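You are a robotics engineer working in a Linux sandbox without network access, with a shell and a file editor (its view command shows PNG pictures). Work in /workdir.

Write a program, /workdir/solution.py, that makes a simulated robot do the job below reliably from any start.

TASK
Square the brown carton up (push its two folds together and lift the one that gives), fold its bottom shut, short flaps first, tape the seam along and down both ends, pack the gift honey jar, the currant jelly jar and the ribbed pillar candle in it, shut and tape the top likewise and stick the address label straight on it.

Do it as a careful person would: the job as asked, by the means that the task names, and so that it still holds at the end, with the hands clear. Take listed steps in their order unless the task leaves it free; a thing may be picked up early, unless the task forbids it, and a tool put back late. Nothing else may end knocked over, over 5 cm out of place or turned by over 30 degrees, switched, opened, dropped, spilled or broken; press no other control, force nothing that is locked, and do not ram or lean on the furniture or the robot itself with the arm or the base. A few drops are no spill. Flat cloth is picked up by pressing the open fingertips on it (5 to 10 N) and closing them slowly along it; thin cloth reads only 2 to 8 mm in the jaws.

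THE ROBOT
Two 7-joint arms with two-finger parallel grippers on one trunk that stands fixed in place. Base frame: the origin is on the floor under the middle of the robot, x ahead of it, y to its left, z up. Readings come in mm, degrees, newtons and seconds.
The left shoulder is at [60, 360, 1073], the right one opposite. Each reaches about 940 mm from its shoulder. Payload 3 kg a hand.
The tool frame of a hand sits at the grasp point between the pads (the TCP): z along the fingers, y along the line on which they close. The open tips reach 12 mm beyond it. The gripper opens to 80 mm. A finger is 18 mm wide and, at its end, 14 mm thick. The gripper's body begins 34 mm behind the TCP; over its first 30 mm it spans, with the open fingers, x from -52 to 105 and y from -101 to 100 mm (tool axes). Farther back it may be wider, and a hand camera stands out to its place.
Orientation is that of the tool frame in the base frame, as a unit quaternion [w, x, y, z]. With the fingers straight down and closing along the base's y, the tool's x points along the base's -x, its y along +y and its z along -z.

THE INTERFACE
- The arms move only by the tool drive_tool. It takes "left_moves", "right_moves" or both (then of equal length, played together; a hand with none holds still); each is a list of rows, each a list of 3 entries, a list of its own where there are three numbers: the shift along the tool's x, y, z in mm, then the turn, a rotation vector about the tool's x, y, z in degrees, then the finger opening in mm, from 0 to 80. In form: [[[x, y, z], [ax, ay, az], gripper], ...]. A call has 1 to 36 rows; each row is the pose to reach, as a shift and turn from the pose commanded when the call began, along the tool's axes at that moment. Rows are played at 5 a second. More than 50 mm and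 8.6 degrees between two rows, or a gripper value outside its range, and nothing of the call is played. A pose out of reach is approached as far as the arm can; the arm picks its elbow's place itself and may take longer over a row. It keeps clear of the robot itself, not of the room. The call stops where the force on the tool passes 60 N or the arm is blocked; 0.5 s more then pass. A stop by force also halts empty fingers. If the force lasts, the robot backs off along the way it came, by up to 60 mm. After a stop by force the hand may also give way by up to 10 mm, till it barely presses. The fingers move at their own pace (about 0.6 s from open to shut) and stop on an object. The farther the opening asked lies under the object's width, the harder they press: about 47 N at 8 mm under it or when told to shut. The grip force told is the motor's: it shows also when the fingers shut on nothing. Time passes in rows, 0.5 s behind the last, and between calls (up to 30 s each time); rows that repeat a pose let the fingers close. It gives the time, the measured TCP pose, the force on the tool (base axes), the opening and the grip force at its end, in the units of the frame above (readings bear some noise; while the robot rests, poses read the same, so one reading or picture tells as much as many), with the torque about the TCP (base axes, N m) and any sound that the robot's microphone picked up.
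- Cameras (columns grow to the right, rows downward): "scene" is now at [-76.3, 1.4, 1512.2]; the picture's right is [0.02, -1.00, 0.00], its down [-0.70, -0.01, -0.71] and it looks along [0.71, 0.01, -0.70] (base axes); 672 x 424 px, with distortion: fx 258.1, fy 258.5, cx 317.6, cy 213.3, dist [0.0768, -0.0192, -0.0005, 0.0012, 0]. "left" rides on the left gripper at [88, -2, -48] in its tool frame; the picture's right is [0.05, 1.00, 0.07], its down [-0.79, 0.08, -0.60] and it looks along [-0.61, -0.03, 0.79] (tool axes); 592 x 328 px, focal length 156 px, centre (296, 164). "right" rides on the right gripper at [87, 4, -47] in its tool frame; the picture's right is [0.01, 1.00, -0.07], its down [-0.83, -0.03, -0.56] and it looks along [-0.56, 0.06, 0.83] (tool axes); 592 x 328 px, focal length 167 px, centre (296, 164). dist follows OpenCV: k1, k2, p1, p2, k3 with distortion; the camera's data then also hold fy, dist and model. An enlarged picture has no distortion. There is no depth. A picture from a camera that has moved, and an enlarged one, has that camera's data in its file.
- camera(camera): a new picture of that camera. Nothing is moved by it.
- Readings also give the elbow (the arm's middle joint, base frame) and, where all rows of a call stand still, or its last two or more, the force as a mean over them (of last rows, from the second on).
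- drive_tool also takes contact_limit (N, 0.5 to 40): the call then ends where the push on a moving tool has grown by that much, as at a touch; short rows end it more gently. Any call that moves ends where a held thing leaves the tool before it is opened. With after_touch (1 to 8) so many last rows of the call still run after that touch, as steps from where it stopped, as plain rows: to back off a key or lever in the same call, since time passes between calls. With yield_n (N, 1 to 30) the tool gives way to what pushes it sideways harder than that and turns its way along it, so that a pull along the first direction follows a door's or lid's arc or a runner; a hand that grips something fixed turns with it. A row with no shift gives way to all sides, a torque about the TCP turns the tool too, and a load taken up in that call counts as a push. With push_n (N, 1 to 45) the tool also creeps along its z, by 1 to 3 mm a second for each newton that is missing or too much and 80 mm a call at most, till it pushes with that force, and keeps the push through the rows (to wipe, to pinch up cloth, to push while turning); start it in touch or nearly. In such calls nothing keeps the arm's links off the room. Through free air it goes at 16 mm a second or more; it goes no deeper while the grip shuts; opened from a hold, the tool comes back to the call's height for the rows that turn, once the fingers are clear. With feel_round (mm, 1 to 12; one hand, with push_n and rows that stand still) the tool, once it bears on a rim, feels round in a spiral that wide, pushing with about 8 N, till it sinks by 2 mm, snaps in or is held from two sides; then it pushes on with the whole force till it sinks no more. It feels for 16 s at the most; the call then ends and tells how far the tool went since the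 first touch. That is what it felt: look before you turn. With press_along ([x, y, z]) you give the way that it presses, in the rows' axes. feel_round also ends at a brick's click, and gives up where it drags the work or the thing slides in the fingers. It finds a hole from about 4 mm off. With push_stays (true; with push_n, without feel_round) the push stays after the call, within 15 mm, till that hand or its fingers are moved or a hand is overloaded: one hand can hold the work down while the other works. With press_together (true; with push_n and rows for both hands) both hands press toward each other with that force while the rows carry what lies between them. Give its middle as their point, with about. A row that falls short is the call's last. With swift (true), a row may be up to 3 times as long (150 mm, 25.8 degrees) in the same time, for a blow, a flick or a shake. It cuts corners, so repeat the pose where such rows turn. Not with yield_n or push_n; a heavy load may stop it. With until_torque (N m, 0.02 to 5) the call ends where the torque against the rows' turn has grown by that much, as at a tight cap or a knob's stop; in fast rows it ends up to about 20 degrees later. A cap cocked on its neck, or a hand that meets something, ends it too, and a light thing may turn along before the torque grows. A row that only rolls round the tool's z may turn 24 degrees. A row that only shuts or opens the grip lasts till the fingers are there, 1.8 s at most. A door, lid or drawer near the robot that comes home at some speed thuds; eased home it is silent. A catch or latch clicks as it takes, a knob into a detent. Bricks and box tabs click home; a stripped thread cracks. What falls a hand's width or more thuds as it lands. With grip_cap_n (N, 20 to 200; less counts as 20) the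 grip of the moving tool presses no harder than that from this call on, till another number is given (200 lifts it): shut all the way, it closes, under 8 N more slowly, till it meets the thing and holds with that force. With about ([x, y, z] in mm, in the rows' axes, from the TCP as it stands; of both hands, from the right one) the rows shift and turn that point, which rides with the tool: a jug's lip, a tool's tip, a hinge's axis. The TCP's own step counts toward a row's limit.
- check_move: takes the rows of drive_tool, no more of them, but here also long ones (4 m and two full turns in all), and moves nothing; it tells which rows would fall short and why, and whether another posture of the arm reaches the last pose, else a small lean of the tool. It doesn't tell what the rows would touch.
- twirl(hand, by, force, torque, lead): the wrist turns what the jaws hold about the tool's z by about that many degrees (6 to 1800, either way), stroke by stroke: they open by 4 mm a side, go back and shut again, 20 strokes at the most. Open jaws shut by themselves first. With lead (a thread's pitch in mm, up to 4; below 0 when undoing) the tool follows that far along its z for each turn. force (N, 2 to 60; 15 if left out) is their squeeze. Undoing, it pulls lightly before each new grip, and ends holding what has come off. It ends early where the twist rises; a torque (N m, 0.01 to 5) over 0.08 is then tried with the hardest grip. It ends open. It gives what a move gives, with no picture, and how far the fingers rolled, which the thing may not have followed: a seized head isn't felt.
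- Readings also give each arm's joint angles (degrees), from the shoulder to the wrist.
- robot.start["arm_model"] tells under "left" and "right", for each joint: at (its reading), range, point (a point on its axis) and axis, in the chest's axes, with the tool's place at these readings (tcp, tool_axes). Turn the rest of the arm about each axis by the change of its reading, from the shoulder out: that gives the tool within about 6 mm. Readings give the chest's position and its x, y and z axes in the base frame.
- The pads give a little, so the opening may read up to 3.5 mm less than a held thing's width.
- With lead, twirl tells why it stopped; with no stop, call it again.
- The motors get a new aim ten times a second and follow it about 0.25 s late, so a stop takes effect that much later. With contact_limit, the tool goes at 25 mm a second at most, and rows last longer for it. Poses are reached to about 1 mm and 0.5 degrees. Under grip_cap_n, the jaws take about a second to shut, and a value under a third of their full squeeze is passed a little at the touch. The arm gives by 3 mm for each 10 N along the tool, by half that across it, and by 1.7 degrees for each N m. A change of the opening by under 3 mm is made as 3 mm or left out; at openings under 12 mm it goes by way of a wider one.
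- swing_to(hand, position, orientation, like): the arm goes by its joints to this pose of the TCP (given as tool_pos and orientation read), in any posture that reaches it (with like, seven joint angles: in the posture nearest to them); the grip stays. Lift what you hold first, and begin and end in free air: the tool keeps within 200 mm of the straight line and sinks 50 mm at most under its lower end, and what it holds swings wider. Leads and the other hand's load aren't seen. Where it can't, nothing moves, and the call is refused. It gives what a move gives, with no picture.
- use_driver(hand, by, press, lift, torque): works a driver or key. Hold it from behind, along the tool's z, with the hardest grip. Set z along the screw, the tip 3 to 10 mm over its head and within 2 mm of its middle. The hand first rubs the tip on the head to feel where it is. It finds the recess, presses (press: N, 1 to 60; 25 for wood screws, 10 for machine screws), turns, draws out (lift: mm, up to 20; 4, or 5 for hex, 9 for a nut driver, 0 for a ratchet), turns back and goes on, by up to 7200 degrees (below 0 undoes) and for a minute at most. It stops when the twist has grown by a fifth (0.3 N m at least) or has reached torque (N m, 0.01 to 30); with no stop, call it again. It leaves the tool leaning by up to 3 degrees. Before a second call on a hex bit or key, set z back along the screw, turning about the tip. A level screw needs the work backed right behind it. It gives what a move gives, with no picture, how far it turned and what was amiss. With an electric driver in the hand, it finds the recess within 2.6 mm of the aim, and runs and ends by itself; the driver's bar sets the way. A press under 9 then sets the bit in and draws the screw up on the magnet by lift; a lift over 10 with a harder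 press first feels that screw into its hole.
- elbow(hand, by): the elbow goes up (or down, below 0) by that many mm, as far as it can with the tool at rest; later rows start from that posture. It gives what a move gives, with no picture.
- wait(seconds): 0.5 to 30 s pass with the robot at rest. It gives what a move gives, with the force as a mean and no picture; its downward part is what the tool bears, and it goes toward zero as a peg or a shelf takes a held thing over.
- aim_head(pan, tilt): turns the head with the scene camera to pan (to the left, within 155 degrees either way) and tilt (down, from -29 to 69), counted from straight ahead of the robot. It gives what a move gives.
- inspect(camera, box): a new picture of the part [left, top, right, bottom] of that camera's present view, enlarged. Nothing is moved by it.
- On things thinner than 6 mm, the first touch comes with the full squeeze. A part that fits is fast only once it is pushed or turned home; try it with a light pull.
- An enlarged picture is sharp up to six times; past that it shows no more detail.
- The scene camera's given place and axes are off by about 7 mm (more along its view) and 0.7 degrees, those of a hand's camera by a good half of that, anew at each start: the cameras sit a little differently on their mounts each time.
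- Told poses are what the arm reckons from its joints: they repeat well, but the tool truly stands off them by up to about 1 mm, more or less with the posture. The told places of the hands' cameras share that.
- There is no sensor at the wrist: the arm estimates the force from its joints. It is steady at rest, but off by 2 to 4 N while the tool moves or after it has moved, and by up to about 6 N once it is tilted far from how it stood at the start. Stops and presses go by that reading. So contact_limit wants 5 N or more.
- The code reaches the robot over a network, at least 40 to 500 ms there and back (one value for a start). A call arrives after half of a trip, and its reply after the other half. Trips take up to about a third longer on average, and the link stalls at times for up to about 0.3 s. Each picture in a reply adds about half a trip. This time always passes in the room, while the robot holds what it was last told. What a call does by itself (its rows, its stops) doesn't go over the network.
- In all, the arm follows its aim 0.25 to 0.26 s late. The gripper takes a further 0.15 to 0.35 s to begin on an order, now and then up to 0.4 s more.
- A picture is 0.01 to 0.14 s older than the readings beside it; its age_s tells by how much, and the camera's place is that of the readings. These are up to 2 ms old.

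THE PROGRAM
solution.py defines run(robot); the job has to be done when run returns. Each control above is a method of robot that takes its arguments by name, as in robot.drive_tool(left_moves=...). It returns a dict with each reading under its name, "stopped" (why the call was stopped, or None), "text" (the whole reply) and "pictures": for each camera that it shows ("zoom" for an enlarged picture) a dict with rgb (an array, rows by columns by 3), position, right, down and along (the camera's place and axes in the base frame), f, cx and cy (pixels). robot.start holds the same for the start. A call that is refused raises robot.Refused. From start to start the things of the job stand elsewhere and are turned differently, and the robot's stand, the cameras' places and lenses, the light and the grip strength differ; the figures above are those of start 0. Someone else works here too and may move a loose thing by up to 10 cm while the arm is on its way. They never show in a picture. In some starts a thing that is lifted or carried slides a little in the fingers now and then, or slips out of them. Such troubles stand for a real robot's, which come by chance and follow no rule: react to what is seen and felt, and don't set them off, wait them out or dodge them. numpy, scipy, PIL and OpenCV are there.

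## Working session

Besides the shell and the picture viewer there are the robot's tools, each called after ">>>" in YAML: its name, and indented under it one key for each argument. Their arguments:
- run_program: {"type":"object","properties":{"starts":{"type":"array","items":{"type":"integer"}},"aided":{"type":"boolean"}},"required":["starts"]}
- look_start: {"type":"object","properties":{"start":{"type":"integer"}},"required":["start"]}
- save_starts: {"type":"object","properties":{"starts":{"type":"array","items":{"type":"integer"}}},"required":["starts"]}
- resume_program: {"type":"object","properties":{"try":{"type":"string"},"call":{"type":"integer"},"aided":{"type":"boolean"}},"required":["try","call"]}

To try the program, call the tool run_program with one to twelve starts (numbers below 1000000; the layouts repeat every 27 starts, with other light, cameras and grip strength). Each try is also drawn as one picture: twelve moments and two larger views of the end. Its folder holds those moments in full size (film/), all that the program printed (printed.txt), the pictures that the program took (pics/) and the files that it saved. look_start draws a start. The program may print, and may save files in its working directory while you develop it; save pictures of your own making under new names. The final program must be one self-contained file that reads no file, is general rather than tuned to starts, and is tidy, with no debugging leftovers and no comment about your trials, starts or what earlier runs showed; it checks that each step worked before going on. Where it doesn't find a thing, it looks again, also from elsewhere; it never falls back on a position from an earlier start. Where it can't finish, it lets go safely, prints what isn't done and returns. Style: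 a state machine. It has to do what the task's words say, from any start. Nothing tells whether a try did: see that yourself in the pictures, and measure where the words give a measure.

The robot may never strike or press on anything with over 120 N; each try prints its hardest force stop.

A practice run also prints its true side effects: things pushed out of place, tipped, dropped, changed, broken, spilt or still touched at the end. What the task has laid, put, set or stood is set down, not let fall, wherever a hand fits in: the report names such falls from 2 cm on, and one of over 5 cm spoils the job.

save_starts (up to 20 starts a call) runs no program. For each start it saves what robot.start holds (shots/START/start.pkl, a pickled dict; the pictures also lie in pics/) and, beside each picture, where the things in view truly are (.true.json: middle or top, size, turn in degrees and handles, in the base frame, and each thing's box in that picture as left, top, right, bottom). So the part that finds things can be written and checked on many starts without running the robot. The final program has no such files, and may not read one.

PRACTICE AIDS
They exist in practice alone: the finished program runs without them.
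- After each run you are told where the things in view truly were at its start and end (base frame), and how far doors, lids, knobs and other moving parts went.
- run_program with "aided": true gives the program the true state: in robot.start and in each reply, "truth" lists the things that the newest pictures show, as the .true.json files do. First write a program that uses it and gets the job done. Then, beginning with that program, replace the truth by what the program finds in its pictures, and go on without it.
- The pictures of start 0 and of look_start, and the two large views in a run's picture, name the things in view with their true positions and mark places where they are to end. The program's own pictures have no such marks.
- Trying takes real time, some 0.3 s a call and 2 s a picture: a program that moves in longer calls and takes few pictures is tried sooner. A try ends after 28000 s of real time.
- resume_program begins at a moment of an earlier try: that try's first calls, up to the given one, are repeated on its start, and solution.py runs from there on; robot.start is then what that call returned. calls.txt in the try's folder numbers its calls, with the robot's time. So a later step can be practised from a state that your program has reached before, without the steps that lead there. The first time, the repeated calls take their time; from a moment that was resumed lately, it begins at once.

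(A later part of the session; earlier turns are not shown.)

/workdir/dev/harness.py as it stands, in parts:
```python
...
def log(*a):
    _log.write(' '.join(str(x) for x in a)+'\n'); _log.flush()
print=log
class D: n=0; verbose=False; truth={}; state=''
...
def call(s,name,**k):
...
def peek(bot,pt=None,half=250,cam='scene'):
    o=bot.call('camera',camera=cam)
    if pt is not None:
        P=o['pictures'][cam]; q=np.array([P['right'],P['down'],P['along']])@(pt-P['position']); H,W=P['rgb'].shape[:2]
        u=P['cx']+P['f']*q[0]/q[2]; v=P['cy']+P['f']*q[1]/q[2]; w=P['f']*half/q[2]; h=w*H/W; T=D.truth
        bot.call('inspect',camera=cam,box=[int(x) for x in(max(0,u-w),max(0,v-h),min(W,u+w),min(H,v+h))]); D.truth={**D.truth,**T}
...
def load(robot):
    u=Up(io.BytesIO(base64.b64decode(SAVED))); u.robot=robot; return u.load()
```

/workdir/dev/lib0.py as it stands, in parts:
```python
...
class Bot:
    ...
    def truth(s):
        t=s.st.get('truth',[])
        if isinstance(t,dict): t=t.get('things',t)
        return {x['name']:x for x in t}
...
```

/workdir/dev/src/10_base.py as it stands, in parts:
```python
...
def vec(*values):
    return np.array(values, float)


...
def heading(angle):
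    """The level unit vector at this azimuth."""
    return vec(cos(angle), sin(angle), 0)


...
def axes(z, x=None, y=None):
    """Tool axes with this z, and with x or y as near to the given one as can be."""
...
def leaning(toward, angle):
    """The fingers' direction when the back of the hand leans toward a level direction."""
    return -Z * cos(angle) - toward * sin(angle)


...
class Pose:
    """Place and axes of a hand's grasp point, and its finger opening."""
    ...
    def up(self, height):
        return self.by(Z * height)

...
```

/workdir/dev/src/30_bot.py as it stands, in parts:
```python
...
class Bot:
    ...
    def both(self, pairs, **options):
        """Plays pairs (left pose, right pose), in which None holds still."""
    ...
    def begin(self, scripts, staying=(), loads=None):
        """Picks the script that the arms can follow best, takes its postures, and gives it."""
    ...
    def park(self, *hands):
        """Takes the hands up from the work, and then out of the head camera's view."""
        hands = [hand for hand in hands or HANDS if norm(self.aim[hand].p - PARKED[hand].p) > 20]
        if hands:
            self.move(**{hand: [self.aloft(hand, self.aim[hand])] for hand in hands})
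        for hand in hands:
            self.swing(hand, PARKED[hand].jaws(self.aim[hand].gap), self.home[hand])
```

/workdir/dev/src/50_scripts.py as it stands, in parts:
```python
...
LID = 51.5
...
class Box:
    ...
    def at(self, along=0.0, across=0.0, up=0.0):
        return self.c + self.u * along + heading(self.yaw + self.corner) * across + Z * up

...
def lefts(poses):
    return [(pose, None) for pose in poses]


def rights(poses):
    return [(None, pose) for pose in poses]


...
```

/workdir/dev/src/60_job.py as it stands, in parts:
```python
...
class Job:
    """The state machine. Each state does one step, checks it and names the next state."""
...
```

```bash
cd /workdir/dev; cat src/55_tape.py src/60_job.py
```

```text
# ---------------------------------------------------------------- the tape gun
# Its axes: x from the handle to the roller, y toward the roll, z up as it lies.

ROLLER = vec(139, -54, 0)
ROLLER_RADIUS = 12.0
GUN_GRASP = vec(-55, -18, 0)
GUN_TO_TOOL = np.diag([-1.0, 1.0, -1.0])
GUN_BALLS = np.array([[*GUN_TO_TOOL @ (vec(x, y, 0) - GUN_GRASP), radius]
                      for x, y, radius in ((-135, -18, 22), (-95, -18, 22), (37, 8, 58), (105, -35, 35))])
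TAPE_DOWN = 52.0


def gun_pose(roller, travel, pitch):
    """The right hand that holds the gun's roller at a point, its handle pitched ahead from upright."""
    x = -Z * cos(pitch) - travel * sin(pitch)
    y = -travel * cos(pitch) + Z * sin(pitch)
    gun = np.column_stack([x, y, np.cross(x, y)])
    return Pose(roller + gun @ (GUN_GRASP - ROLLER), gun @ GUN_TO_TOOL, 0)


def brace_pose(box, kind):
    """The left hand pressing on the far long flap, clear of the gun's way."""
    point = box.at(-20, 56, LID)
    if kind == 0:
        return Pose.touching(point, axes(leaning(box.v, 28), x=box.v), (FINGER_HALF_WIDTH, 0, FINGER_END), 50)
    return pusher(point, box.v, 30, kind, 40)


def tape_script(box, grasp, fork, kind, first):
    """The gun is taken at grasp, run from the far end wall over the lid to the near one, and laid back."""
    def gun(along, up, pitch, across=0.0):
        return gun_pose(box.at(along, across, LID + up), -box.u, pitch)
    end = HALF_LENGTH + ROLLER_RADIUS
    brace = brace_pose(box, kind)
    lifted = grasp.up(130)
    aside = gun(40, 60, 15, -230)
    return {"approach": [(fork, lifted.jaws(64)), (None, grasp.up(45).jaws(64))],
            "reach": rights([grasp.jaws(64)]),
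            "lift": rights([grasp.up(40), lifted]),
            "ready": rights([aside, gun(end + 30, 50, first, -60), gun(end + 30, -TAPE_DOWN, first)]),
            "start": rights([gun(end, -TAPE_DOWN, first), gun(end, 12, first), gun(70, 12, 2)]),
            "change": lefts([fork.up(45), fork.up(60).by(box.v * 90), brace.up(45), brace]),
            "finish": rights([gun(0, 12, 15), gun(-60, 12, 38), gun(-end, 12, 55), gun(-end, -TAPE_DOWN, 55),
                              gun(-end, -TAPE_DOWN, 30), gun(-end - 35, -TAPE_DOWN, 30)]),
            "back": rights([gun(-end - 35, 60, 35), gun(-60, 70, 25, -130), aside, lifted]),
            "lay": rights([grasp.up(15)])}


class TapeRun:
    """One pass of the gun's roller up the far end wall, along the seam and down the near end wall.

    Places are those of the roller's axle: along u from the carton's middle, and up from its lid.
    The push of the roller is read after each stretch and corrected in the next.
    """
    PUSH, WALL_PUSH, HOLD = 12.0, 8.0, 27.0
    TWIST = math.radians(2.6e-3)
    ROUNDING = 4.0
    edge = HALF_LENGTH - ROUNDING

    def __init__(self, bot, box, start):
        self.bot, self.box = bot, box
        self.first = math.degrees(math.asin(start.R[:, 0] @ -box.u))
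        self.origin = box.at(up=LID)
        self.grasp_error = 0.0
        self.along = 0.0
        self.tare = bot.force("right")

    def roller(self):
        pose = self.bot.pose("right")
        return pose.p + pose.R @ GUN_TO_TOOL @ (ROLLER - GUN_GRASP + X * self.grasp_error)

    def pose(self, along, up, pitch, facing=0.0, push=0.0):
        """The pose that pushes the roller on a face whose normal leans from upright toward u by facing."""
        roller = self.origin + self.box.u * along + Z * up
        pose = gun_pose(roller, -self.box.u, pitch)
        pose = pose.by(pose.R[:, 0] * self.grasp_error)
        force, lever = -push * self.normal(facing), roller - pose.p
        return pose.by(0.2 * force + self.TWIST * np.cross(np.cross(lever, force), lever))

    def normal(self, facing):
        return Z * cos(facing) + self.box.u * sin(facing)

    def pitch_at(self, along):
        return np.interp(along, [-self.edge, -60, 0, 70, self.edge], [55, 38, 15, 2, self.first])

    def press(self, places, facing, push=PUSH):
        """Rolls through places (along, up, pitch) on one face, then corrects where that face is."""
        self.bot.go("right", *(self.pose(*place, facing, push) for place in places), step=10, hold=2)
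        normal = self.normal(facing)
        felt = (self.bot.force("right") - self.tare) @ normal
        give = norm(self.pose(*places[-1], facing, 1).p - self.pose(*places[-1]).p)
        self.origin = self.origin - normal * np.clip(0.7 * (push - felt) * min(give, 0.8), -3, 5)
        return felt

    def find_wall(self, side):
        """Feels for the far (1) or near (-1) end wall."""
        out = self.box.u * side
        if not self.bot.touch("right", -out * 55):
            raise Trouble("the gun's roller finds no end wall")
        self.origin = self.origin + out * ((self.roller() - self.origin) @ out - HALF_LENGTH - ROLLER_RADIUS)
        self.bot.bear("left", self.HOLD)

    def climb(self):
        self.find_wall(1)
        wall, radius = HALF_LENGTH + ROLLER_RADIUS, ROLLER_RADIUS + self.ROUNDING
        for up in (-TAPE_DOWN, -30, -8):
            self.press([(wall, up, self.first)], 90, self.WALL_PUSH)
        corner = [self.pose(self.edge + radius * sin(facing), radius * cos(facing) - self.ROUNDING, self.first,
                            facing, 7) for facing in (90, 75, 60, 45, 30, 15)]
        self.bot.go("right", *corner, step=10)

    def find_lid(self):
        self.along = self.edge - 5
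        for _ in range(3):
            if abs(self.press([(self.along, ROLLER_RADIUS, self.pitch_at(self.along))], 0) - self.PUSH) < 4:
                break

    def roll_to(self, along):
        count = math.ceil((self.along - along) / 32)
        for self.along in np.linspace(self.along, along, count + 1):
            self.press([(self.along, ROLLER_RADIUS, self.pitch_at(self.along))], 0)

    def descend(self):
        wall = -HALF_LENGTH - ROLLER_RADIUS
        self.bot.go("right", self.pose(-self.edge, ROLLER_RADIUS, 55, 0, self.PUSH), self.pose(wall + 5, 10, 55, 0, 7),
                    self.pose(wall - 4, 2, 55, 0, 3), self.pose(wall - 7, -9, 55), step=6, hold=2)
        self.find_wall(-1)
        for up in (-10, -30, -TAPE_DOWN):
            self.press([(wall, up, 55)], -90, self.WALL_PUSH)

    def cut(self):
        """Tips the handle up till the blade parts the tape. Tells whether that was heard."""
        wall = -HALF_LENGTH - ROLLER_RADIUS
        for pitch in (48, 43, 39, 35, 31):
            self.bot.go("right", self.pose(wall - max(0, 43 - pitch) * 0.45, -TAPE_DOWN, pitch, -90, 7), hold=2)
            if parted := "snap" in self.bot.now["text"]:
                break
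        self.bot.go("right", self.pose(wall - 35, -TAPE_DOWN, pitch), step=10)
        return parted


# ---------------------------------------------------------------- the job

SIDES = ((1, 1), (-1, 1), (1, -1), (-1, -1))


class Job:
    """The state machine. Each state does one step, checks it and names the next state."""

    def __init__(self, robot):
        self.bot = Bot(robot)
        self.eyes = Eyes(self.bot)
        self.table = None
        self.bottom_done = False

    def survey(self):
        self.bot.park()
        self.flat = self.eyes.flat()
        self.table = self.flat.c[2]
        self.bot.floor = self.table + 60
        self.spot = vec(665, -150, self.table)
        return "square"

    def square(self):
        bot = self.bot
        self.lying = Box(vec(660, -130, self.table), -65)
        script = bot.begin([square_script(self.flat, self.lying, self.table)])
        bot.both(script["approach"])
        bot.both(script["squeeze"], step=5, hold=2)
        bot.both(script["give"], step=12, hold=1)
        bot.both(script["open"], step=12, hold=1)
        bot.both(script["clear"])
        bot.both(script["lean"], step=10)
        bot.both(script["crease"], step=3, contact_limit=14)
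        bot.both(script["leave"], step=10)
        bot.park()
        return "stand_up"

    def stand_up(self):
        bot = self.bot
        lying, corner = self.eyes.lying(self.lying)
        self.box = Box(self.spot + Z * ON_FLAPS, -24)
        script = bot.begin([stand_script(lying, corner, self.box, self.table, slant) for slant in (20, 30, 10)])
        bot.both(script["approach"])
        bot.both(script["reach"], step=15)
        bot.jaws("right", 0, grip_cap_n=25)
        bot.both(script["raise"], hold=2)
        bot.both(script["set down"], step=6, hold=1)
        bot.jaws("right", 30)
        bot.both(script["leave"])
        bot.park()
        return "spread"

    def spread(self):
        bot = self.bot
        found = self.eyes.standing(self.box)
        self.box = Box(vec(*self.spot[:2], found.c[2]), -24 + 90 - found.corner, found.corner)
        script = bot.begin([spread_script(found, self.box, self.bottom_done)])
        bot.both(script["approach"])
        bot.gently(script["straddle"], 8)
        bot.jaws("left", 0, grip_cap_n=25)
        bot.both(script["draw"], step=10, hold=2)
        bot.bear("left", 14)
        bot.both(script["enter"], step=25)
        bot.gently(script["bend right"])
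        bot.both(script["off right"], step=20)
        if self.bottom_done:
            bot.both(script["anchor"], step=15, hold=2)
            bot.bear("right", 30)
        bot.jaws("left", 44)
        if self.bottom_done:
            bot.gently(script["bend left"])
            bot.both(script["off left"], step=20)
            bot.gently(script["bend near"])
        bot.both(script["leave"], step=25)
        bot.park()
        self.packed = []
        return "pack" if self.bottom_done else "fold_short"

    def carry(self, hand, scripts):
        bot = self.bot
        script = bot.begin(scripts)
        bot.both(script["approach"])
        bot.gently(script["reach"], 8)
        bot.jaws(hand, 0, grip_cap_n=40)
        bot.both(script["lift"], step=10, hold=1)
        bot.both(script["carry"], step=25, hold=2)
        bot.touch(hand, -Z * 30)
        bot.jaws(hand, 64)
        bot.both(script["leave"], step=20)
        bot.park()

    def pack(self):
        good = GOODS[len(self.packed)]
        self.box = box = self.eyes.standing(self.box)
        grip = self.eyes.good(good) - Z * GRIP_DEPTH
        if norm(grip - self.bot.arms["right"].points[1]) > 790:
            R = axes(leaning(-X, 10), x=X)
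            self.carry("left", [carry_script("left", Pose(grip, R, 0), Pose(vec(600, 90, grip[2]), R, 0), 95)])
            return "pack"
        end = Pose(box.at(good.along, good.across, 2 * CARD - ON_BOTTOM + good.height - GRIP_DEPTH),
                   axes(-Z, x=heading(box.yaw + good.camera)), 0)
        self.carry("right", [carry_script("right", Pose(grip, axes(-Z, x=heading(box.yaw + yaw)), 0), end, 190)
                             for yaw in (180, 0, 225)])
        self.packed.append(good)
        return "pack" if len(self.packed) < len(GOODS) else "fold_short"

    def fold_short(self):
        bot = self.bot
        found = self.eyes.standing(self.box)
        self.box = Box(vec(*self.spot[:2], found.c[2]), -24)
        first, second = HANDS if found.corner > 90 else HANDS[::-1]
        script = bot.begin([short_flaps_script(found, self.box, first, self.bottom_done, 106 if self.bottom_done else 112)])
        bot.both(script["approach"])
        bot.gently(script["straddle"], 8)
        bot.jaws(second, 0, grip_cap_n=25)
        bot.both(script["draw"], step=10, hold=2)
        bot.bear(second, 16)
        bot.both(script["behind first"], step=25)
        bot.gently(script["crease first"])
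        bot.both(script["anchor"], step=15, hold=2)
        bot.bear(first, 26)
        bot.jaws(second, 16)
        bot.both(script["behind second"], step=25)
        bot.gently(script["crease second"])
        bot.both(script["leave"], step=20)
        bot.park()
        return "fold_long"

    def fold_long(self):
        bot = self.bot
        self.box = self.eyes.standing(self.box)
        script = bot.begin([long_flaps_script(self.box, sides, pitch, self.bottom_done)
                            for pitch in (0, 15) for sides in SIDES])
        bot.both(script["approach"], step=30)
        bot.gently(script["keep"])
        bot.bear("right", 26)
        bot.gently(script["fold left"])
        bot.bear("left", 22)
        bot.both(script["behind right"], step=25)
        bot.gently(script["fold right"])
        bot.bear("right", 18)
        bot.both(script["release"], step=20)
        bot.gently(script["fork"])
        bot.bear("left", 18)
        bot.both(script["leave"], step=30)
        bot.park("right")
        return "fetch_gun"

    def fetch_gun(self):
        bot = self.bot
        self.box = self.eyes.standing(self.box)
        self.gun_rest = self.eyes.gun()
        scripts = [tape_script(self.box, self.gun_rest, bot.aim["left"], kind, first)
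                   for first in (0, 6) for kind in (0, 1, -1)]
        self.tape_plan = script = bot.begin(scripts, staying=["left"], loads={"right": GUN_BALLS})
        bot.go("right", *(pose for _, pose in script["approach"]))
        bot.both(script["reach"], step=12)
        bot.jaws("right", 0, grip_cap_n=200)
        bot.both(script["lift"], step=20)
        bot.both(script["ready"], step=30, hold=2)
        bot.bear("left", 26)
        return "tape_start"

    def tape_start(self):
        bot, box = self.bot, self.box
        self.run = run = TapeRun(bot, box, self.tape_plan["start"][0][1])
        run.climb()
        run.find_lid()
        run.roll_to(70)
        bot.both(self.tape_plan["change"][:-1], step=20, hold=1)
        bot.settle("left")
        bot.go("left", self.tape_plan["change"][-1][0].up(-3), step=8, hold=2)
        bot.bear("left", run.HOLD)
        return "tape_finish"

    def tape_finish(self):
        run = self.run
        run.bot = self.bot
        run.roll_to(-92)
        run.descend()
        return "tape_cut"

    def tape_cut(self):
        run = self.run
        run.bot = self.bot
        run.cut()
        return "return_gun"

    def return_gun(self):
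        bot, script = self.bot, self.tape_plan
        bot.both(script["back"], step=30)
        bot.both(script["lay"], step=20, hold=2)
        bot.touch("right", -Z * 25)
        bot.jaws("right", 64)
        bot.move(left=[bot.aim["left"].up(70)], right=[bot.aim["right"].up(110)], step=20)
        bot.park()
        return "take_label" if self.bottom_done else "pinch_flap"

    def pinch_flap(self):
        bot = self.bot
        box = self.eyes.standing(self.box)
        self.box = Box(self.spot + Z * ON_BOTTOM - Y * 40, -20)
        self.script = script = bot.begin([flip_script(box, self.box, (16, 0), kind) for kind in (0, 1, -1)])
        bot.both(script["approach"], step=30)
        bot.both(script["brace"], step=4, hold=2)
        bot.bear("left", 30)
        bot.both(script["reach"], step=5, hold=2)
        bot.jaws("right", 0, grip_cap_n=25)
        return "turn_over"

    def turn_over(self):
        bot, script = self.bot, self.script
        bot.both(script["clear"], step=25, hold=1)
        bot.both(script["roll"], step=20, hold=1)
        bot.both(script["set down"], step=8, hold=2)
        bot.jaws("right", 24)
        bot.both(script["leave"], step=12, hold=1)
        bot.park()
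        self.bottom_done = True
        return "spread"
```

```bash
cd /workdir/dev; for f in b.py harness.py aid.py x.py off.py mont.py cam.py lay.py last.sh ld.py; do echo "=== $f"; cat $f; done; ls ../runs | tail -8; du -sh ../runs
```

```text
=== b.py
#!/usr/bin/env python3
"""b.py [-r run state] [-s stop] [-v st1,st2(=2)] [-n (no aid)] : build the dev solution.py"""
import sys,glob,base64,os,py_compile
a=sys.argv[1:]; saved=''; first=''; stop=''; verb={}; aid=True
while a:
    if a[0]=='-r':
        d=glob.glob('/workdir/runs/%03d_*'%int(a[1]))[0]; f=sorted(glob.glob(f'{d}/st_*{a[2]}.pkl' if not a[2].isdigit() else f'{d}/st_{int(a[2]):04d}_*.pkl'))[-1]
        saved=base64.b64encode(open(f,'rb').read()).decode(); print('resume',os.path.basename(d),'call',int(os.path.basename(f).split('_')[1])); a=a[3:]
    elif a[0]=='-s': stop=a[1]; a=a[2:]
    elif a[0]=='-v': verb={x.split('=')[0]:int((x+'=1').split('=')[1]) for x in a[1].split(',')}; a=a[2:]
    elif a[0]=='-f': first=a[1]; a=a[2:]
    elif a[0]=='-n': aid=False; a=a[1:]
src=''.join(open(f).read() for f in sorted(glob.glob('/workdir/dev/src/*.py')))+open('/workdir/dev/harness.py').read()
if aid: src+=open('/workdir/dev/aid.py').read()
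if os.path.exists('/workdir/dev/x.py'): src+=open('/workdir/dev/x.py').read()
open('/workdir/solution.py','w').write(src+f'SAVED={saved!r}; STOP_AT={stop!r}; START={first!r}; VERBOSE={verb!r}\n'); py_compile.compile('/workdir/solution.py',doraise=True)
=== harness.py


# ================= development harness =================
import pickle, base64, traceback, sys, os
np.set_printoptions(suppress=True, precision=0, linewidth=200)
_log=open('log.txt','w')
def log(*a):
    _log.write(' '.join(str(x) for x in a)+'\n'); _log.flush()
print=log
class D: n=0; verbose=False; truth={}; state=''
def fmt(v,k=0): return ','.join(f'{x:.{k}f}' for x in v)
_call=Bot.call
def call(s,name,**k):
    o=_call(s,name,**k); D.n+=1
    if 'truth' in o:
        t=o['truth']; t=t.get('things',t) if isinstance(t,dict) else t
        if name in('camera','inspect','aim_head'): D.truth={x['name']:x for x in t}
    extra=[l[:90] for l in o.get('text','').split('\n') if l.startswith(('heard','the ')) and (D.verbose or l!='heard: rip')]
    if o.get('stopped') and (D.verbose or 'as much as' not in o['stopped']): extra.append('TOUCH' if 'as much as' in o['stopped'] else 'STOP '+o['stopped'][10:85])
    if name=='drive_tool' and (D.verbose or extra):
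        f=sys._getframe(1)
        if not extra and 'bear' in [x.name for x in traceback.extract_stack(limit=8)]: return o
        while f.f_code.co_name in('_play','move','go','both','shift','jaws','touch','call'): f=f.f_back
        if extra or f.f_code.co_name not in('swing','park'): log(f' [{D.n}] {f.f_code.co_name}:{f.f_lineno-getattr(f.f_code,"co_firstlineno")}',*[f"{h[0]} {fmt(o[h+'_tool_pos'])} F{fmt(o[h+'_force'])} g{o[h+'_finger_gap']:.0f}" for h in HANDS if h+'_moves' in k or D.verbose==2],*extra)
    elif extra: log(f' [{D.n}]',name,*extra)
    return o
Bot.call=call
_plan=Bot.plan
def plan(s,*a,**k):
    p=_plan(s,*a,**k)
    if p.margin<12 or D.verbose: log(f'   plan {p.choice}/{len(a[0])} margin {p.margin:.0f}')
    return p
Bot.plan=plan
def carton(tag=''):
    T=D.truth; out=[]
    for k,t in T.items():
        if 'now' in t and (abs(t['now'])>1.5 and 'back wall' not in k and 'right wall' not in k): out.append(k[13:].replace(' bottom flap','B').replace(' top flap','T').replace(' wall','W')+f"={t['now']:.0f}")
    c=T.get('brown carton'); i=T.get('brown carton inside')
    log('   ',tag,' '.join(sorted(out)),(fmt(c['centre']),c['yaw'],c['tilt']) if c else '', (fmt(i['top']),i['yaw']) if i else '')
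def peek(bot,pt=None,half=250,cam='scene'):
    o=bot.call('camera',camera=cam)
    if pt is not None:
        P=o['pictures'][cam]; q=np.array([P['right'],P['down'],P['along']])@(pt-P['position']); H,W=P['rgb'].shape[:2]
        u=P['cx']+P['f']*q[0]/q[2]; v=P['cy']+P['f']*q[1]/q[2]; w=P['f']*half/q[2]; h=w*H/W; T=D.truth
        bot.call('inspect',camera=cam,box=[int(x) for x in(max(0,u-w),max(0,v-h),min(W,u+w),min(H,v+h))]); D.truth={**D.truth,**T}
def corner_truth():
    T=D.truth; return T['brown carton left wall']['now'] if 'brown carton left wall' in T else T['brown carton right wall']['now'] if 'brown carton right wall' in T else 88
def run(robot):
    if SAVED:
        job,D.n,state=load(robot); state=START or state
    else: job=Job(robot); state='survey'
    try:
        while state not in('done',STOP_AT):
            save(job,state); D.verbose=VERBOSE.get(state,0); D.state=state
            log(f'== {state} @{D.n} t={job.bot.now["clock"]:.0f}')
            state=job.step(state) if hasattr(job,'step') else getattr(job,state)()
        save(job,state); log(f'== {state} @{D.n} t={job.bot.now["clock"]:.0f}')
    except Exception:
        e=sys.exc_info(); log('EXC',repr(e[1]),[f'{x.name}:{x.lineno}' for x in traceback.extract_tb(e[2])][1:],[l for l in job.bot.now.get('text','').split('\n') if not l.startswith(('left_','right_','clock','chest','head'))]); log(job.bot.joints('left'),job.bot.joints('right'))
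    peek(job.bot,getattr(job,'box',Box(vec(670,-170,850),0)).c,330); carton('end')
import io
class Pk(pickle.Pickler):
    def persistent_id(s,o):
        if o is s.robot: return 'robot'
        if isinstance(o,type) and globals().get(o.__name__) is o and o.__module__==Job.__module__: return o.__name__
class Up(pickle.Unpickler):
    def persistent_load(s,k): return s.robot if k=='robot' else globals()[k]
def save(job,state):
    now=job.bot.now; job.bot.now={k:v for k,v in now.items() if k not in('pictures','truth','text')}
    with open(f'st_{D.n:04d}_{state}.pkl','wb') as f:
        p=Pk(f); p.robot=job.bot.robot; p.dump((job,D.n,state))
    job.bot.now=now
def load(robot):
    u=Up(io.BytesIO(base64.b64decode(SAVED))); u.robot=robot; return u.load()
=== aid.py
def _flat(s):
    peek(s.bot); c=D.truth['brown carton inside']; b=Box(vec(*c['top']),c['yaw']); p=b.at(0,42); p[2]=c['top'][2]-83; return Box(p,c['yaw'])
def _lying(s,guess):
    b=_flat(s); carton('lying'); b.c[2]=guess.c[2]; return b,corner_truth()
def _standing(s,guess):
    peek(s.bot,guess.c,280); carton('stand'); T=D.truth; th=corner_truth()
    if 'brown carton inside' in T: c=T['brown carton inside']; p=vec(*c['top'])
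    else: c=T['brown carton']; p=min((vec(*c['centre'])+k*81.5*heading(c['yaw']+90) for k in(1,-1)),key=lambda q:norm(q-guess.c))
    p=p+heading(c['yaw'])*163*cos(th)/2; p[2]=T["brown carton"]["centre"][2] if "brown carton" in T else guess.c[2]
    return Box(p,guess.yaw+wrap(c['yaw']-guess.yaw,180),th if guess.c[2]>820 else 180-th)
def _gun(s):
    t=dict(centre=[791,-439,759],yaw=8,foot_top_z=[730])
    G=turn(Z,t['yaw']); p=vec(*t['centre'])+G@GUN_GRASP; p[2]=t['foot_top_z'][0]+28; log('   gun',t['centre'],t['yaw'])
    return Pose(p,G@GUN_TO_TOOL,0)
Eyes.flat=_flat; Eyes.lying=_lying; Eyes.standing=_standing; Eyes.gun=_gun
def _good(s,g):
    peek(s.bot); t=next(t for k,t in D.truth.items() if g.name in k); return vec(*t['centre'])+Z*g.height/2
Eyes.good=_good
=== x.py
_touch=Bot.touch
def touch(s,*a,**k):
    r=_touch(s,*a,**k)
    if D.state in('pack',): peek(s,vec(670,-160,800),260); carton()
    return r
Bot.touch=touch
_bear=Bot.bear
def bear(s,*a,**k):
    r=_bear(s,*a,**k)
    if D.state in('fold_long',): peek(s,vec(670,-160,860),300); carton()
Bot.bear=bear
=== off.py
"""offline: the program's own planner on a fake robot"""
import glob,pickle,sys,time,itertools,warnings
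exec(''.join(open(f).read() for f in sorted(glob.glob('/workdir/dev/src/*.py'))))
np.set_printoptions(suppress=True,precision=0,linewidth=200)
class Fake:
    Refused=KeyError
    def __init__(s,n=9): s.start=pickle.load(open(f'/workdir/shots/{n}/start.pkl','rb'))
bot=Bot(Fake()); zt=740; bot.floor=zt+70
SIDES=list(itertools.product((1,-1),repeat=2))
def each(scripts,**k): return [int(bot.plan([lanes(s)],**k).margin) if bot.plan([lanes(s)],**k).margin>-1e9 else -999 for s in scripts]
def m(s,**k): return int(max(-99,bot.plan([lanes(s)],**k).margin))
def why(s,**k):
    p=bot.plan([lanes(s)],**k); names=['aloft']+[f'{n}{i}' for n,part in s.items() for i in range(len(part))]; B={}; out=[f'{p.margin:.0f}']
    for h in p.paths:
        A=bot.arms[h]; tr,mg=A.follow(p.postures[h][None],p.paths[h],bot.floor); q=tr[0]; B[h]=A.balls(q)
        sp=np.minimum(q-A.low,A.high-q); sp[:,3]=np.minimum(sp[:,3],q[:,3]-28); i,j=np.unravel_index(sp.argmin(),sp.shape)
        tk=clearance(B[h][:,LIMB],TRUNK_BALLS)/2
        out.append(f'{h} {mg[0]:.0f} (j{j+1} {sp.min():.0f} @{names[i]}; trunk {tk.min():.0f} @{names[tk.argmin()]})')
    if len(B)==2:
        a=np.minimum(clearance(B['left'][:,LIMB_AND_WRIST],B['right'][:,3:]),clearance(B['left'][:,3:],B['right'][:,LIMB_AND_WRIST])); out.append(f'apart {a.min():.0f} @{names[a.argmin()]}')
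    return ' | '.join(out)
=== mont.py
#!/usr/bin/env python3
"""mont.py [-c cols] [-w width] files/ids... -> /tmp/m.png (ids are picture numbers in the latest run)"""
import sys,glob,os
from PIL import Image,ImageDraw
a=sys.argv[1:]; cols=2; w=672; run=sorted(glob.glob('/workdir/runs/*'),key=lambda s:int(os.path.basename(s).split('_')[0]))[-1]; out='/tmp/m.png'
while a and a[0].startswith('-'):
    if a[0]=='-c': cols=int(a[1])
    if a[0]=='-w': w=int(a[1])
    if a[0]=='-o': out=a[1]
    if a[0]=='-r': run=glob.glob('/workdir/runs/%03d_*'%int(a[1]))[0]
    a=a[2:]
fs=[]
allp=sorted(glob.glob(run+'/pics/*.png'),key=lambda s:int(os.path.basename(s).split('_')[0]))
for x in a:
    if x=='all': fs+=[f for f in allp if not os.path.basename(f).startswith('000')]
    elif x.startswith('last'): fs+=allp[-int(x[4:]):]
    elif x.isdigit(): fs+=sorted(glob.glob(run+'/pics/%03d_*.png'%int(x)))
    elif os.path.exists(x): fs.append(x)
    else: fs+=sorted(glob.glob(run+'/'+x))
ims=[]
for f in fs:
    im=Image.open(f).convert('RGB'); im=im.resize((w,int(im.height*w/im.width)),Image.LANCZOS)
    d=ImageDraw.Draw(im); t=os.path.basename(f)[:-4]; d.rectangle([0,0,6*len(t)+4,11],fill='black'); d.text((2,0),t,fill='yellow'); ims.append(im)
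rows=[ims[i:i+cols] for i in range(0,len(ims),cols)]
M=Image.new('RGB',(w*min(cols,len(ims)),sum(max(i.height for i in r) for r in rows))); y=0
for r in rows:
    for k,i in enumerate(r): M.paste(i,(k*w,y))
    y+=max(i.height for i in r)
M.save(out); print(run,M.size,[os.path.basename(f) for f in fs])
=== cam.py
import json,numpy as np,cv2,glob
A=np.array
def load(run,n):
    f=glob.glob('/workdir/runs/%03d_*/pics/%03d_*.json'%(run,n)); f=[x for x in f if 'true' not in x][0]
    P=json.load(open(f)); P['rgb']=cv2.imread(f[:-5]+'.png')[:,:,::-1].copy()
    for k in('position','right','down','along'): P[k]=A(P[k],float)
    return P
def ray(P,u,v):
    d=P['right']*(u-P['cx'])/P['f']+P['down']*(v-P['cy'])/P.get('fy',P['f'])+P['along']; return d/np.linalg.norm(d)
def hit(P,u,v,z):
    d=ray(P,u,v); return P['position']+d*(z-P['position'][2])/d[2]
def tri(obs):
    M=np.zeros((3,3));b=np.zeros(3)
    for P,u,v in obs:
        d=ray(P,u,v); Q=np.eye(3)-np.outer(d,d); M+=Q; b+=Q@P['position']
    return np.linalg.solve(M,b)
def proj(P,X):
    q=(A(X,float)-P['position'])@np.column_stack([P['right'],P['down'],P['along']])
    x,y=q[...,0]/q[...,2],q[...,1]/q[...,2]
    if 'dist' in P:
        k1,k2,p1,p2,k3=P['dist']; r=x*x+y*y; s=1+k1*r+k2*r*r+k3*r**3
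        x,y=x*s+2*p1*x*y+p2*(r+2*x*x),y*s+p1*(r+2*y*y)+2*p2*x*y
    return np.stack([P['cx']+P['f']*x,P['cy']+P.get('fy',P['f'])*y],-1)
def rect(P,o,ex,ey,xr,yr,s):
    xs=np.arange(xr[0],xr[1],1/s); ys=np.arange(yr[1],yr[0],-1/s); X,Y=np.meshgrid(xs,ys)
    uv=proj(P,A(o)+X[...,None]*A(ex)+Y[...,None]*A(ey)).astype(np.float32)
    return cv2.remap(P['rgb'],uv[...,0],uv[...,1],cv2.INTER_LINEAR)
=== lay.py
import sys,json,pickle,numpy as np,cv2
sys.path.insert(0,'/workdir/dev')
from cam import *
ims=[]
for n in range(20):
    st=pickle.load(open(f'/workdir/shots/{n}/start.pkl','rb')); P=dict(st['pictures']['scene'])
    for k in('position','right','down','along'): P[k]=A(P[k],float)
    d=json.load(open(f'/workdir/shots/{n}/pics/000_scene.true.json')); d=d if isinstance(d,list) else d.get('things',d); T={t['name']:t for t in d}
    zt=T['brown carton inside']['top'][2]-84
    s=.24; im=rect(P,[0,0,zt],[0,-1,0],[1,0,0],(-500,850),(420,1080),s).copy()
    def px(x,y): return (int((-y+500)*s),int((1080-x)*s))
    for y in range(-800,500,200): cv2.line(im,px(420,y),px(440,y),(255,255,0) if y==0 else (255,255,255))
    for x in(500,600,700,800,900): cv2.line(im,px(x,500),px(x,470),(255,255,255)); cv2.line(im,px(x,-10),px(x,10),(0,255,255))
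    for k,col in(('gift honey jar',(255,255,0)),('currant jelly jar',(255,0,0)),('ribbed pillar candle',(0,255,0)),('parcel string ball',(255,255,255)),('address label',(0,0,255))):
        if k in T: cv2.circle(im,px(*T[k]['centre'][:2]),int(T[k]['size'][0]/2*s),col,1)
    cv2.putText(im,str(n),(3,14),0,.5,(0,255,255),1); ims.append(im)
    c=T['brown carton inside']; u=A([np.cos(np.radians(c['yaw'])),np.sin(np.radians(c['yaw']))]); v=A([-u[1],u[0]]); cc=A(c['top'][:2])+42*v+80*u
    print(n,int(zt),'carton',cc.astype(int),int(c['yaw']),*[f"{k.split()[-2][:3]} {int(T[k]['centre'][0])},{int(T[k]['centre'][1])}"+(f",{int(T[k]['yaw'])}" if 'label' in k or 'gun' in k else '') for k in('gift honey jar','currant jelly jar','ribbed pillar candle','parcel string ball','address label','red tape gun') if k in T])
M=np.vstack([np.hstack(ims[i:i+4]) for i in range(0,20,4)]); cv2.imwrite('/tmp/m.png',M[:,:,::-1])
=== last.sh
#!/bin/bash
d=$(ls -d /workdir/runs/* | sort -t/ -k4 -n | tail -1); cat $d/log.txt
=== ld.py
from off import *
import io,glob
class Up(pickle.Unpickler):
    def persistent_load(s,k): return Fake() if k=='robot' else globals()[k]
def load(run,state):
    f=sorted(glob.glob(f'/workdir/runs/{run:03d}_*/st_*{state}.pkl'))[-1]; return Up(open(f,'rb')).load()[0]
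055_start9
056_start9
057_start9
058_start9
059_start9
060_start9
061_start9
062_start9
214M	../runs
```

View /workdir/start0/pics/000_scene.png

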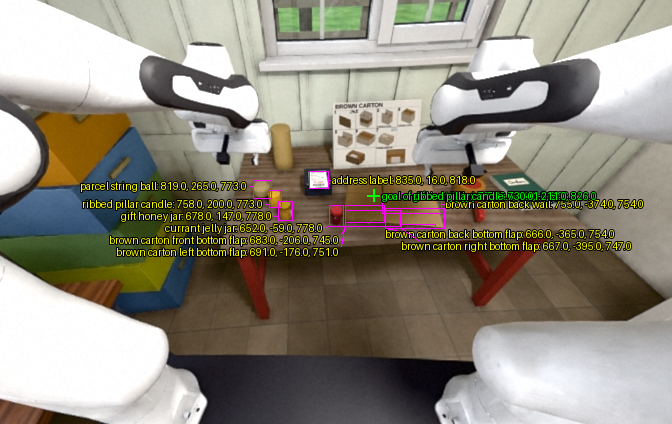

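```bash
cd /workdir; ls runs/062_start9 runs/062_start9/film runs/062_start9/pics | head -60; python - <<'E'
import json
d=json.load(open('shots/9/pics/000_scene.true.json'))
d=d if isinstance(d,list) else d.get('things',d)
for t in d:
    if 'flap' in t['name']: continue
    print(json.dumps(t)[:420])
E
```

```text
runs/062_start9:
calls.txt
film
film.png
log.txt
pics
printed.txt
solution.py
st_0297_fold_short.pkl
st_0322_fold_long.pkl
st_0353_fetch_gun.pkl
st_0363_tape_start.pkl
st_0381_tape_finish.pkl
st_0396_tape_cut.pkl
st_0399_return_gun.pkl
st_0407_take_label.pkl

runs/062_start9/film:
00_519s.png
01_546s.png
02_609s.png
03_643s.png
04_695s.png
05_726s.png
06_754s.png
07_771s.png
08_792s.png
09_835s.png
10_911s.png
11_911s.png

runs/062_start9/pics:
354_scene.json
354_scene.png
355_zoom.json
355_zoom.png
380_scene.json
380_scene.png
381_zoom.json
381_zoom.png
388_scene.json
388_scene.png
389_zoom.json
389_zoom.png
394_scene.json
394_scene.png
395_zoom.json
395_zoom.png
400_scene.json
400_scene.png
401_zoom.json
401_zoom.png
406_scene.json
406_scene.png
407_zoom.json
407_zoom.png
411_scene.json
411_scene.png
412_zoom.json
412_zoom.png
{"name": "gift honey jar", "centre": [807.0, 313.0, 765.0], "size": [52.0, 52.0, 70.0], "yaw": -30.0, "tilt": 0, "foot_top_z": [730.0, 800.0], "box": [260, 171, 276, 193]}
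{"name": "brown carton inside", "top": [646.0, -42.0, 814.0], "size": [208.0, 148.0], "yaw": -86.0}
{"name": "currant jelly jar", "centre": [709.0, 159.0, 765.0], "size": [52.0, 52.0, 70.0], "yaw": -72.0, "tilt": 0, "foot_top_z": [730.0, 800.0], "box": [298, 190, 313, 212]}
{"name": "ribbed pillar candle", "centre": [638.0, 315.0, 760.0], "size": [48.0, 48.0, 60.0], "yaw": -141.0, "tilt": 0, "foot_top_z": [730.0, 790.0], "box": [248, 205, 265, 227]}
{"name": "address label", "centre": [903.0, 125.0, 805.0], "size": [76.0, 114.0, 0.0], "yaw": -94.0, "tilt": 0, "foot_top_z": [805.0, 806.0], "box": [308, 150, 332, 169]}
{"name": "brown carton left wall", "centre": [686.0, -9.0, 739.0], "moves": "turns", "axis": [-1.0, -0.07, 0.0], "pivot": [691.0, -89.0, 740.0], "now": 2.0, "shut_open": [90.0, 0.0], "box": [330, 203, 378, 224]}
{"name": "brown carton back wall", "centre": [699.0, -198.0, 741.0], "moves": "turns", "axis": [-1.0, -0.07, 0.0], "pivot": [707.0, -308.0, 739.0], "now": 178.0, "shut_open": [90.0, 0.0], "box": [375, 201, 444, 223]}
{"name": "parcel string ball", "centre": [789.0, 449.0, 760.0], "size": [76.0, 76.0, 60.0], "yaw": -117.0, "tilt": 0, "foot_top_z": [730.0, 790.0], "box": [219, 174, 242, 196]}
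```

```bash
cd /workdir/dev; cp -r src bak/src_062; cat > x.py <<'E'
def take_label(s):
    bot=s.bot
    peek(bot,vec(903,125,790),110); log(D.truth.get('address label'))
    for k,t in D.truth.items():
        if 'flap' not in k and 'wall' not in k: log(t)
    box=s.eyes.standing(s.box)
    # far wall with the right hand camera
    R=axes(leaning(box.u,10),x=box.u)
    p=Pose(box.at(150,0,LID+70),R,80)
    sc=bot.begin([{'a':rights([p.up(60),p])}]); bot.both(sc['a']); bot.call('camera',camera='right'); bot.park()
    a=heading(-4)
    R=axes(leaning(-a,30),x=-a)
    p=Pose(vec(903,125,805)-a*110+Z*50,R,80)
    R2=axes(leaning(Y,20),x=Y)
    p2=Pose(vec(860,125,805)+Y*120+Z*60,R2,80)
    sc=bot.begin([{'a':lefts([p.up(60),p]),'b':lefts([p.up(100),p2.up(60),p2])}]); bot.both(sc['a']); bot.call('camera',camera='left'); bot.call('inspect',camera='left',box=[196,60,396,200])
    bot.both(sc['b']); bot.call('camera',camera='left'); bot.call('inspect',camera='left',box=[146,40,446,220]); bot.park()
    return 'done'
Job.take_label=take_label
E
python b.py -r 62 take_label
```

```text
resume 062_start9 call 407
```

>>> resume_program:
  try: "062_start9"
  call: 407
  aided: true

```text
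start 9: the program ran to its end; ended at 943 s after 22 calls; force stops 0; side effects: none; picture: runs/063_start9/film.png
truly, at the start (base frame, mm): gift honey jar middle [807.0, 313.0, 765.0], turned -30.0 degrees; brown carton inside top [646.0, -42.0, 814.0], turned -86.0 degrees; currant jelly jar middle [709.0, 159.0, 765.0], turned -72.0 degrees; ribbed pillar candle middle [638.0, 315.0, 760.0], turned -141.0 degrees; address label middle [903.0, 125.0, 805.0], turned -94.0 degrees; brown carton front bottom flap middle [599.0, -45.0, 732.0], turned to 0.0 degrees (shut 90.0, open 0.0); brown carton left bottom flap middle [601.0, -15.0, 739.0], turned to 0.0 degrees (shut 90.0, open 0.0); brown carton back bottom flap middle [611.0, -205.0, 741.0], turned to 0.0 degrees (shut 90.0, open 0.0); brown carton left wall middle [686.0, -9.0, 739.0], turned to 2.0 degrees (shut 90.0, open 0.0); brown carton back wall middle [699.0, -198.0, 741.0], turned to 178.0 degrees (shut 90.0, open 0.0); brown carton left top flap middle [770.0, -3.0, 739.0], turned to 0.0 degrees (shut 90.0, open 0.0); brown carton front top flap middle [776.0, -32.0, 732.0], turned to 0.0 degrees (shut 90.0, open 0.0); brown carton back top flap middle [788.0, -192.0, 741.0], turned to 0.0 degrees (shut 90.0, open 0.0); parcel string ball middle [789.0, 449.0, 760.0], turned -117.0 degrees
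truly, at the end (base frame, mm): brown carton middle [710.0, -80.0, 780.0], turned -28.0 degrees; address label middle [903.0, 125.0, 805.0], turned -94.0 degrees
truly, parts that move: brown carton front bottom flap turns from 90 (shut) to 0 (open) degrees: 0 at the start, 0 to 90.1 on the way, 90 at the end; brown carton left bottom flap turns from 90 (shut) to 0 (open) degrees: 0 at the start, 0 to 89.8 on the way, 89.7 at the end; brown carton back bottom flap turns from 90 (shut) to 0 (open) degrees: 0 at the start, 0 to 90.1 on the way, 90 at the end; brown carton left wall turns from 90 (shut) to 0 (open) degrees: 2 at the start, 2 to 87.7 on the way, 87.6 at the end; brown carton back wall turns from 90 (shut) to 0 (open) degrees: 178 at the start, 92.3 to 178 on the way, 92.4 at the end; brown carton left top flap turns from 90 (shut) to 0 (open) degrees: 0 at the start, -18 to 101 on the way, 90 at the end; brown carton front top flap turns from 90 (shut) to 0 (open) degrees: 0 at the start, -64 to 90.3 on the way, 90.3 at the end; brown carton back top flap turns from 90 (shut) to 0 (open) degrees: 0 at the start, -68.4 to 90.3 on the way, 90.2 at the end
```

```bash
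cd /workdir/dev; ./last.sh; ls ../runs/063_start9/pics/*.png; python mont.py -c 2 -w 640 'pics/*zoom.png' 'pics/*right.png' 'pics/*left.png'
```

```text
== take_label @407 t=911
{'name': 'address label', 'centre': [903.0, 125.0, 805.0], 'size': [76.0, 114.0, 0.0], 'yaw': -94.0, 'tilt': 0, 'foot_top_z': [805.0, 806.0]}
{'name': 'brown carton', 'centre': [710.0, -80.0, 780.0], 'size': [220.0, 96.0, 4.0], 'yaw': -28.0, 'tilt': 90, 'foot_top_z': [732.0, 828.0]}
{'name': 'gift honey jar', 'centre': [704.0, -199.0, 772.0], 'size': [52.0, 52.0, 70.0], 'yaw': -30.0, 'tilt': 0, 'foot_top_z': [737.0, 807.0]}
{'name': 'brown carton inside', 'top': [672.0, -153.0, 738.0], 'size': [208.0, 148.0], 'yaw': -28.0}
{'name': 'currant jelly jar', 'centre': [620.0, -152.0, 772.0], 'size': [52.0, 52.0, 70.0], 'yaw': 108.0, 'tilt': 0, 'foot_top_z': [737.0, 807.0]}
{'name': 'ribbed pillar candle', 'centre': [683.0, -122.0, 764.0], 'size': [48.0, 48.0, 60.0], 'yaw': -149.0, 'tilt': 0, 'foot_top_z': [734.0, 794.0]}
{'name': 'address label', 'centre': [903.0, 125.0, 805.0], 'size': [76.0, 114.0, 0.0], 'yaw': -94.0, 'tilt': 0, 'foot_top_z': [805.0, 806.0]}
    stand  ('710,-80,780', -28.0, 90) ('672,-153,738', -28.0)
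   plan 0/1 margin 12
== done @427 t=943
    end  ('710,-80,780', -28.0, 90) 
../runs/063_start9/pics/472_scene.png
../runs/063_start9/pics/473_zoom.png
../runs/063_start9/pics/474_scene.png
../runs/063_start9/pics/475_zoom.png
../runs/063_start9/pics/479_right.png
../runs/063_start9/pics/485_left.png
../runs/063_start9/pics/486_zoom.png
../runs/063_start9/pics/488_left.png
../runs/063_start9/pics/489_zoom.png
../runs/063_start9/pics/492_scene.png
../runs/063_start9/pics/493_zoom.png
/workdir/runs/063_start9 (1280, 1510) ['473_zoom.png', '475_zoom.png', '486_zoom.png', '489_zoom.png', '493_zoom.png', '479_right.png', '485_left.png', '488_left.png']
```

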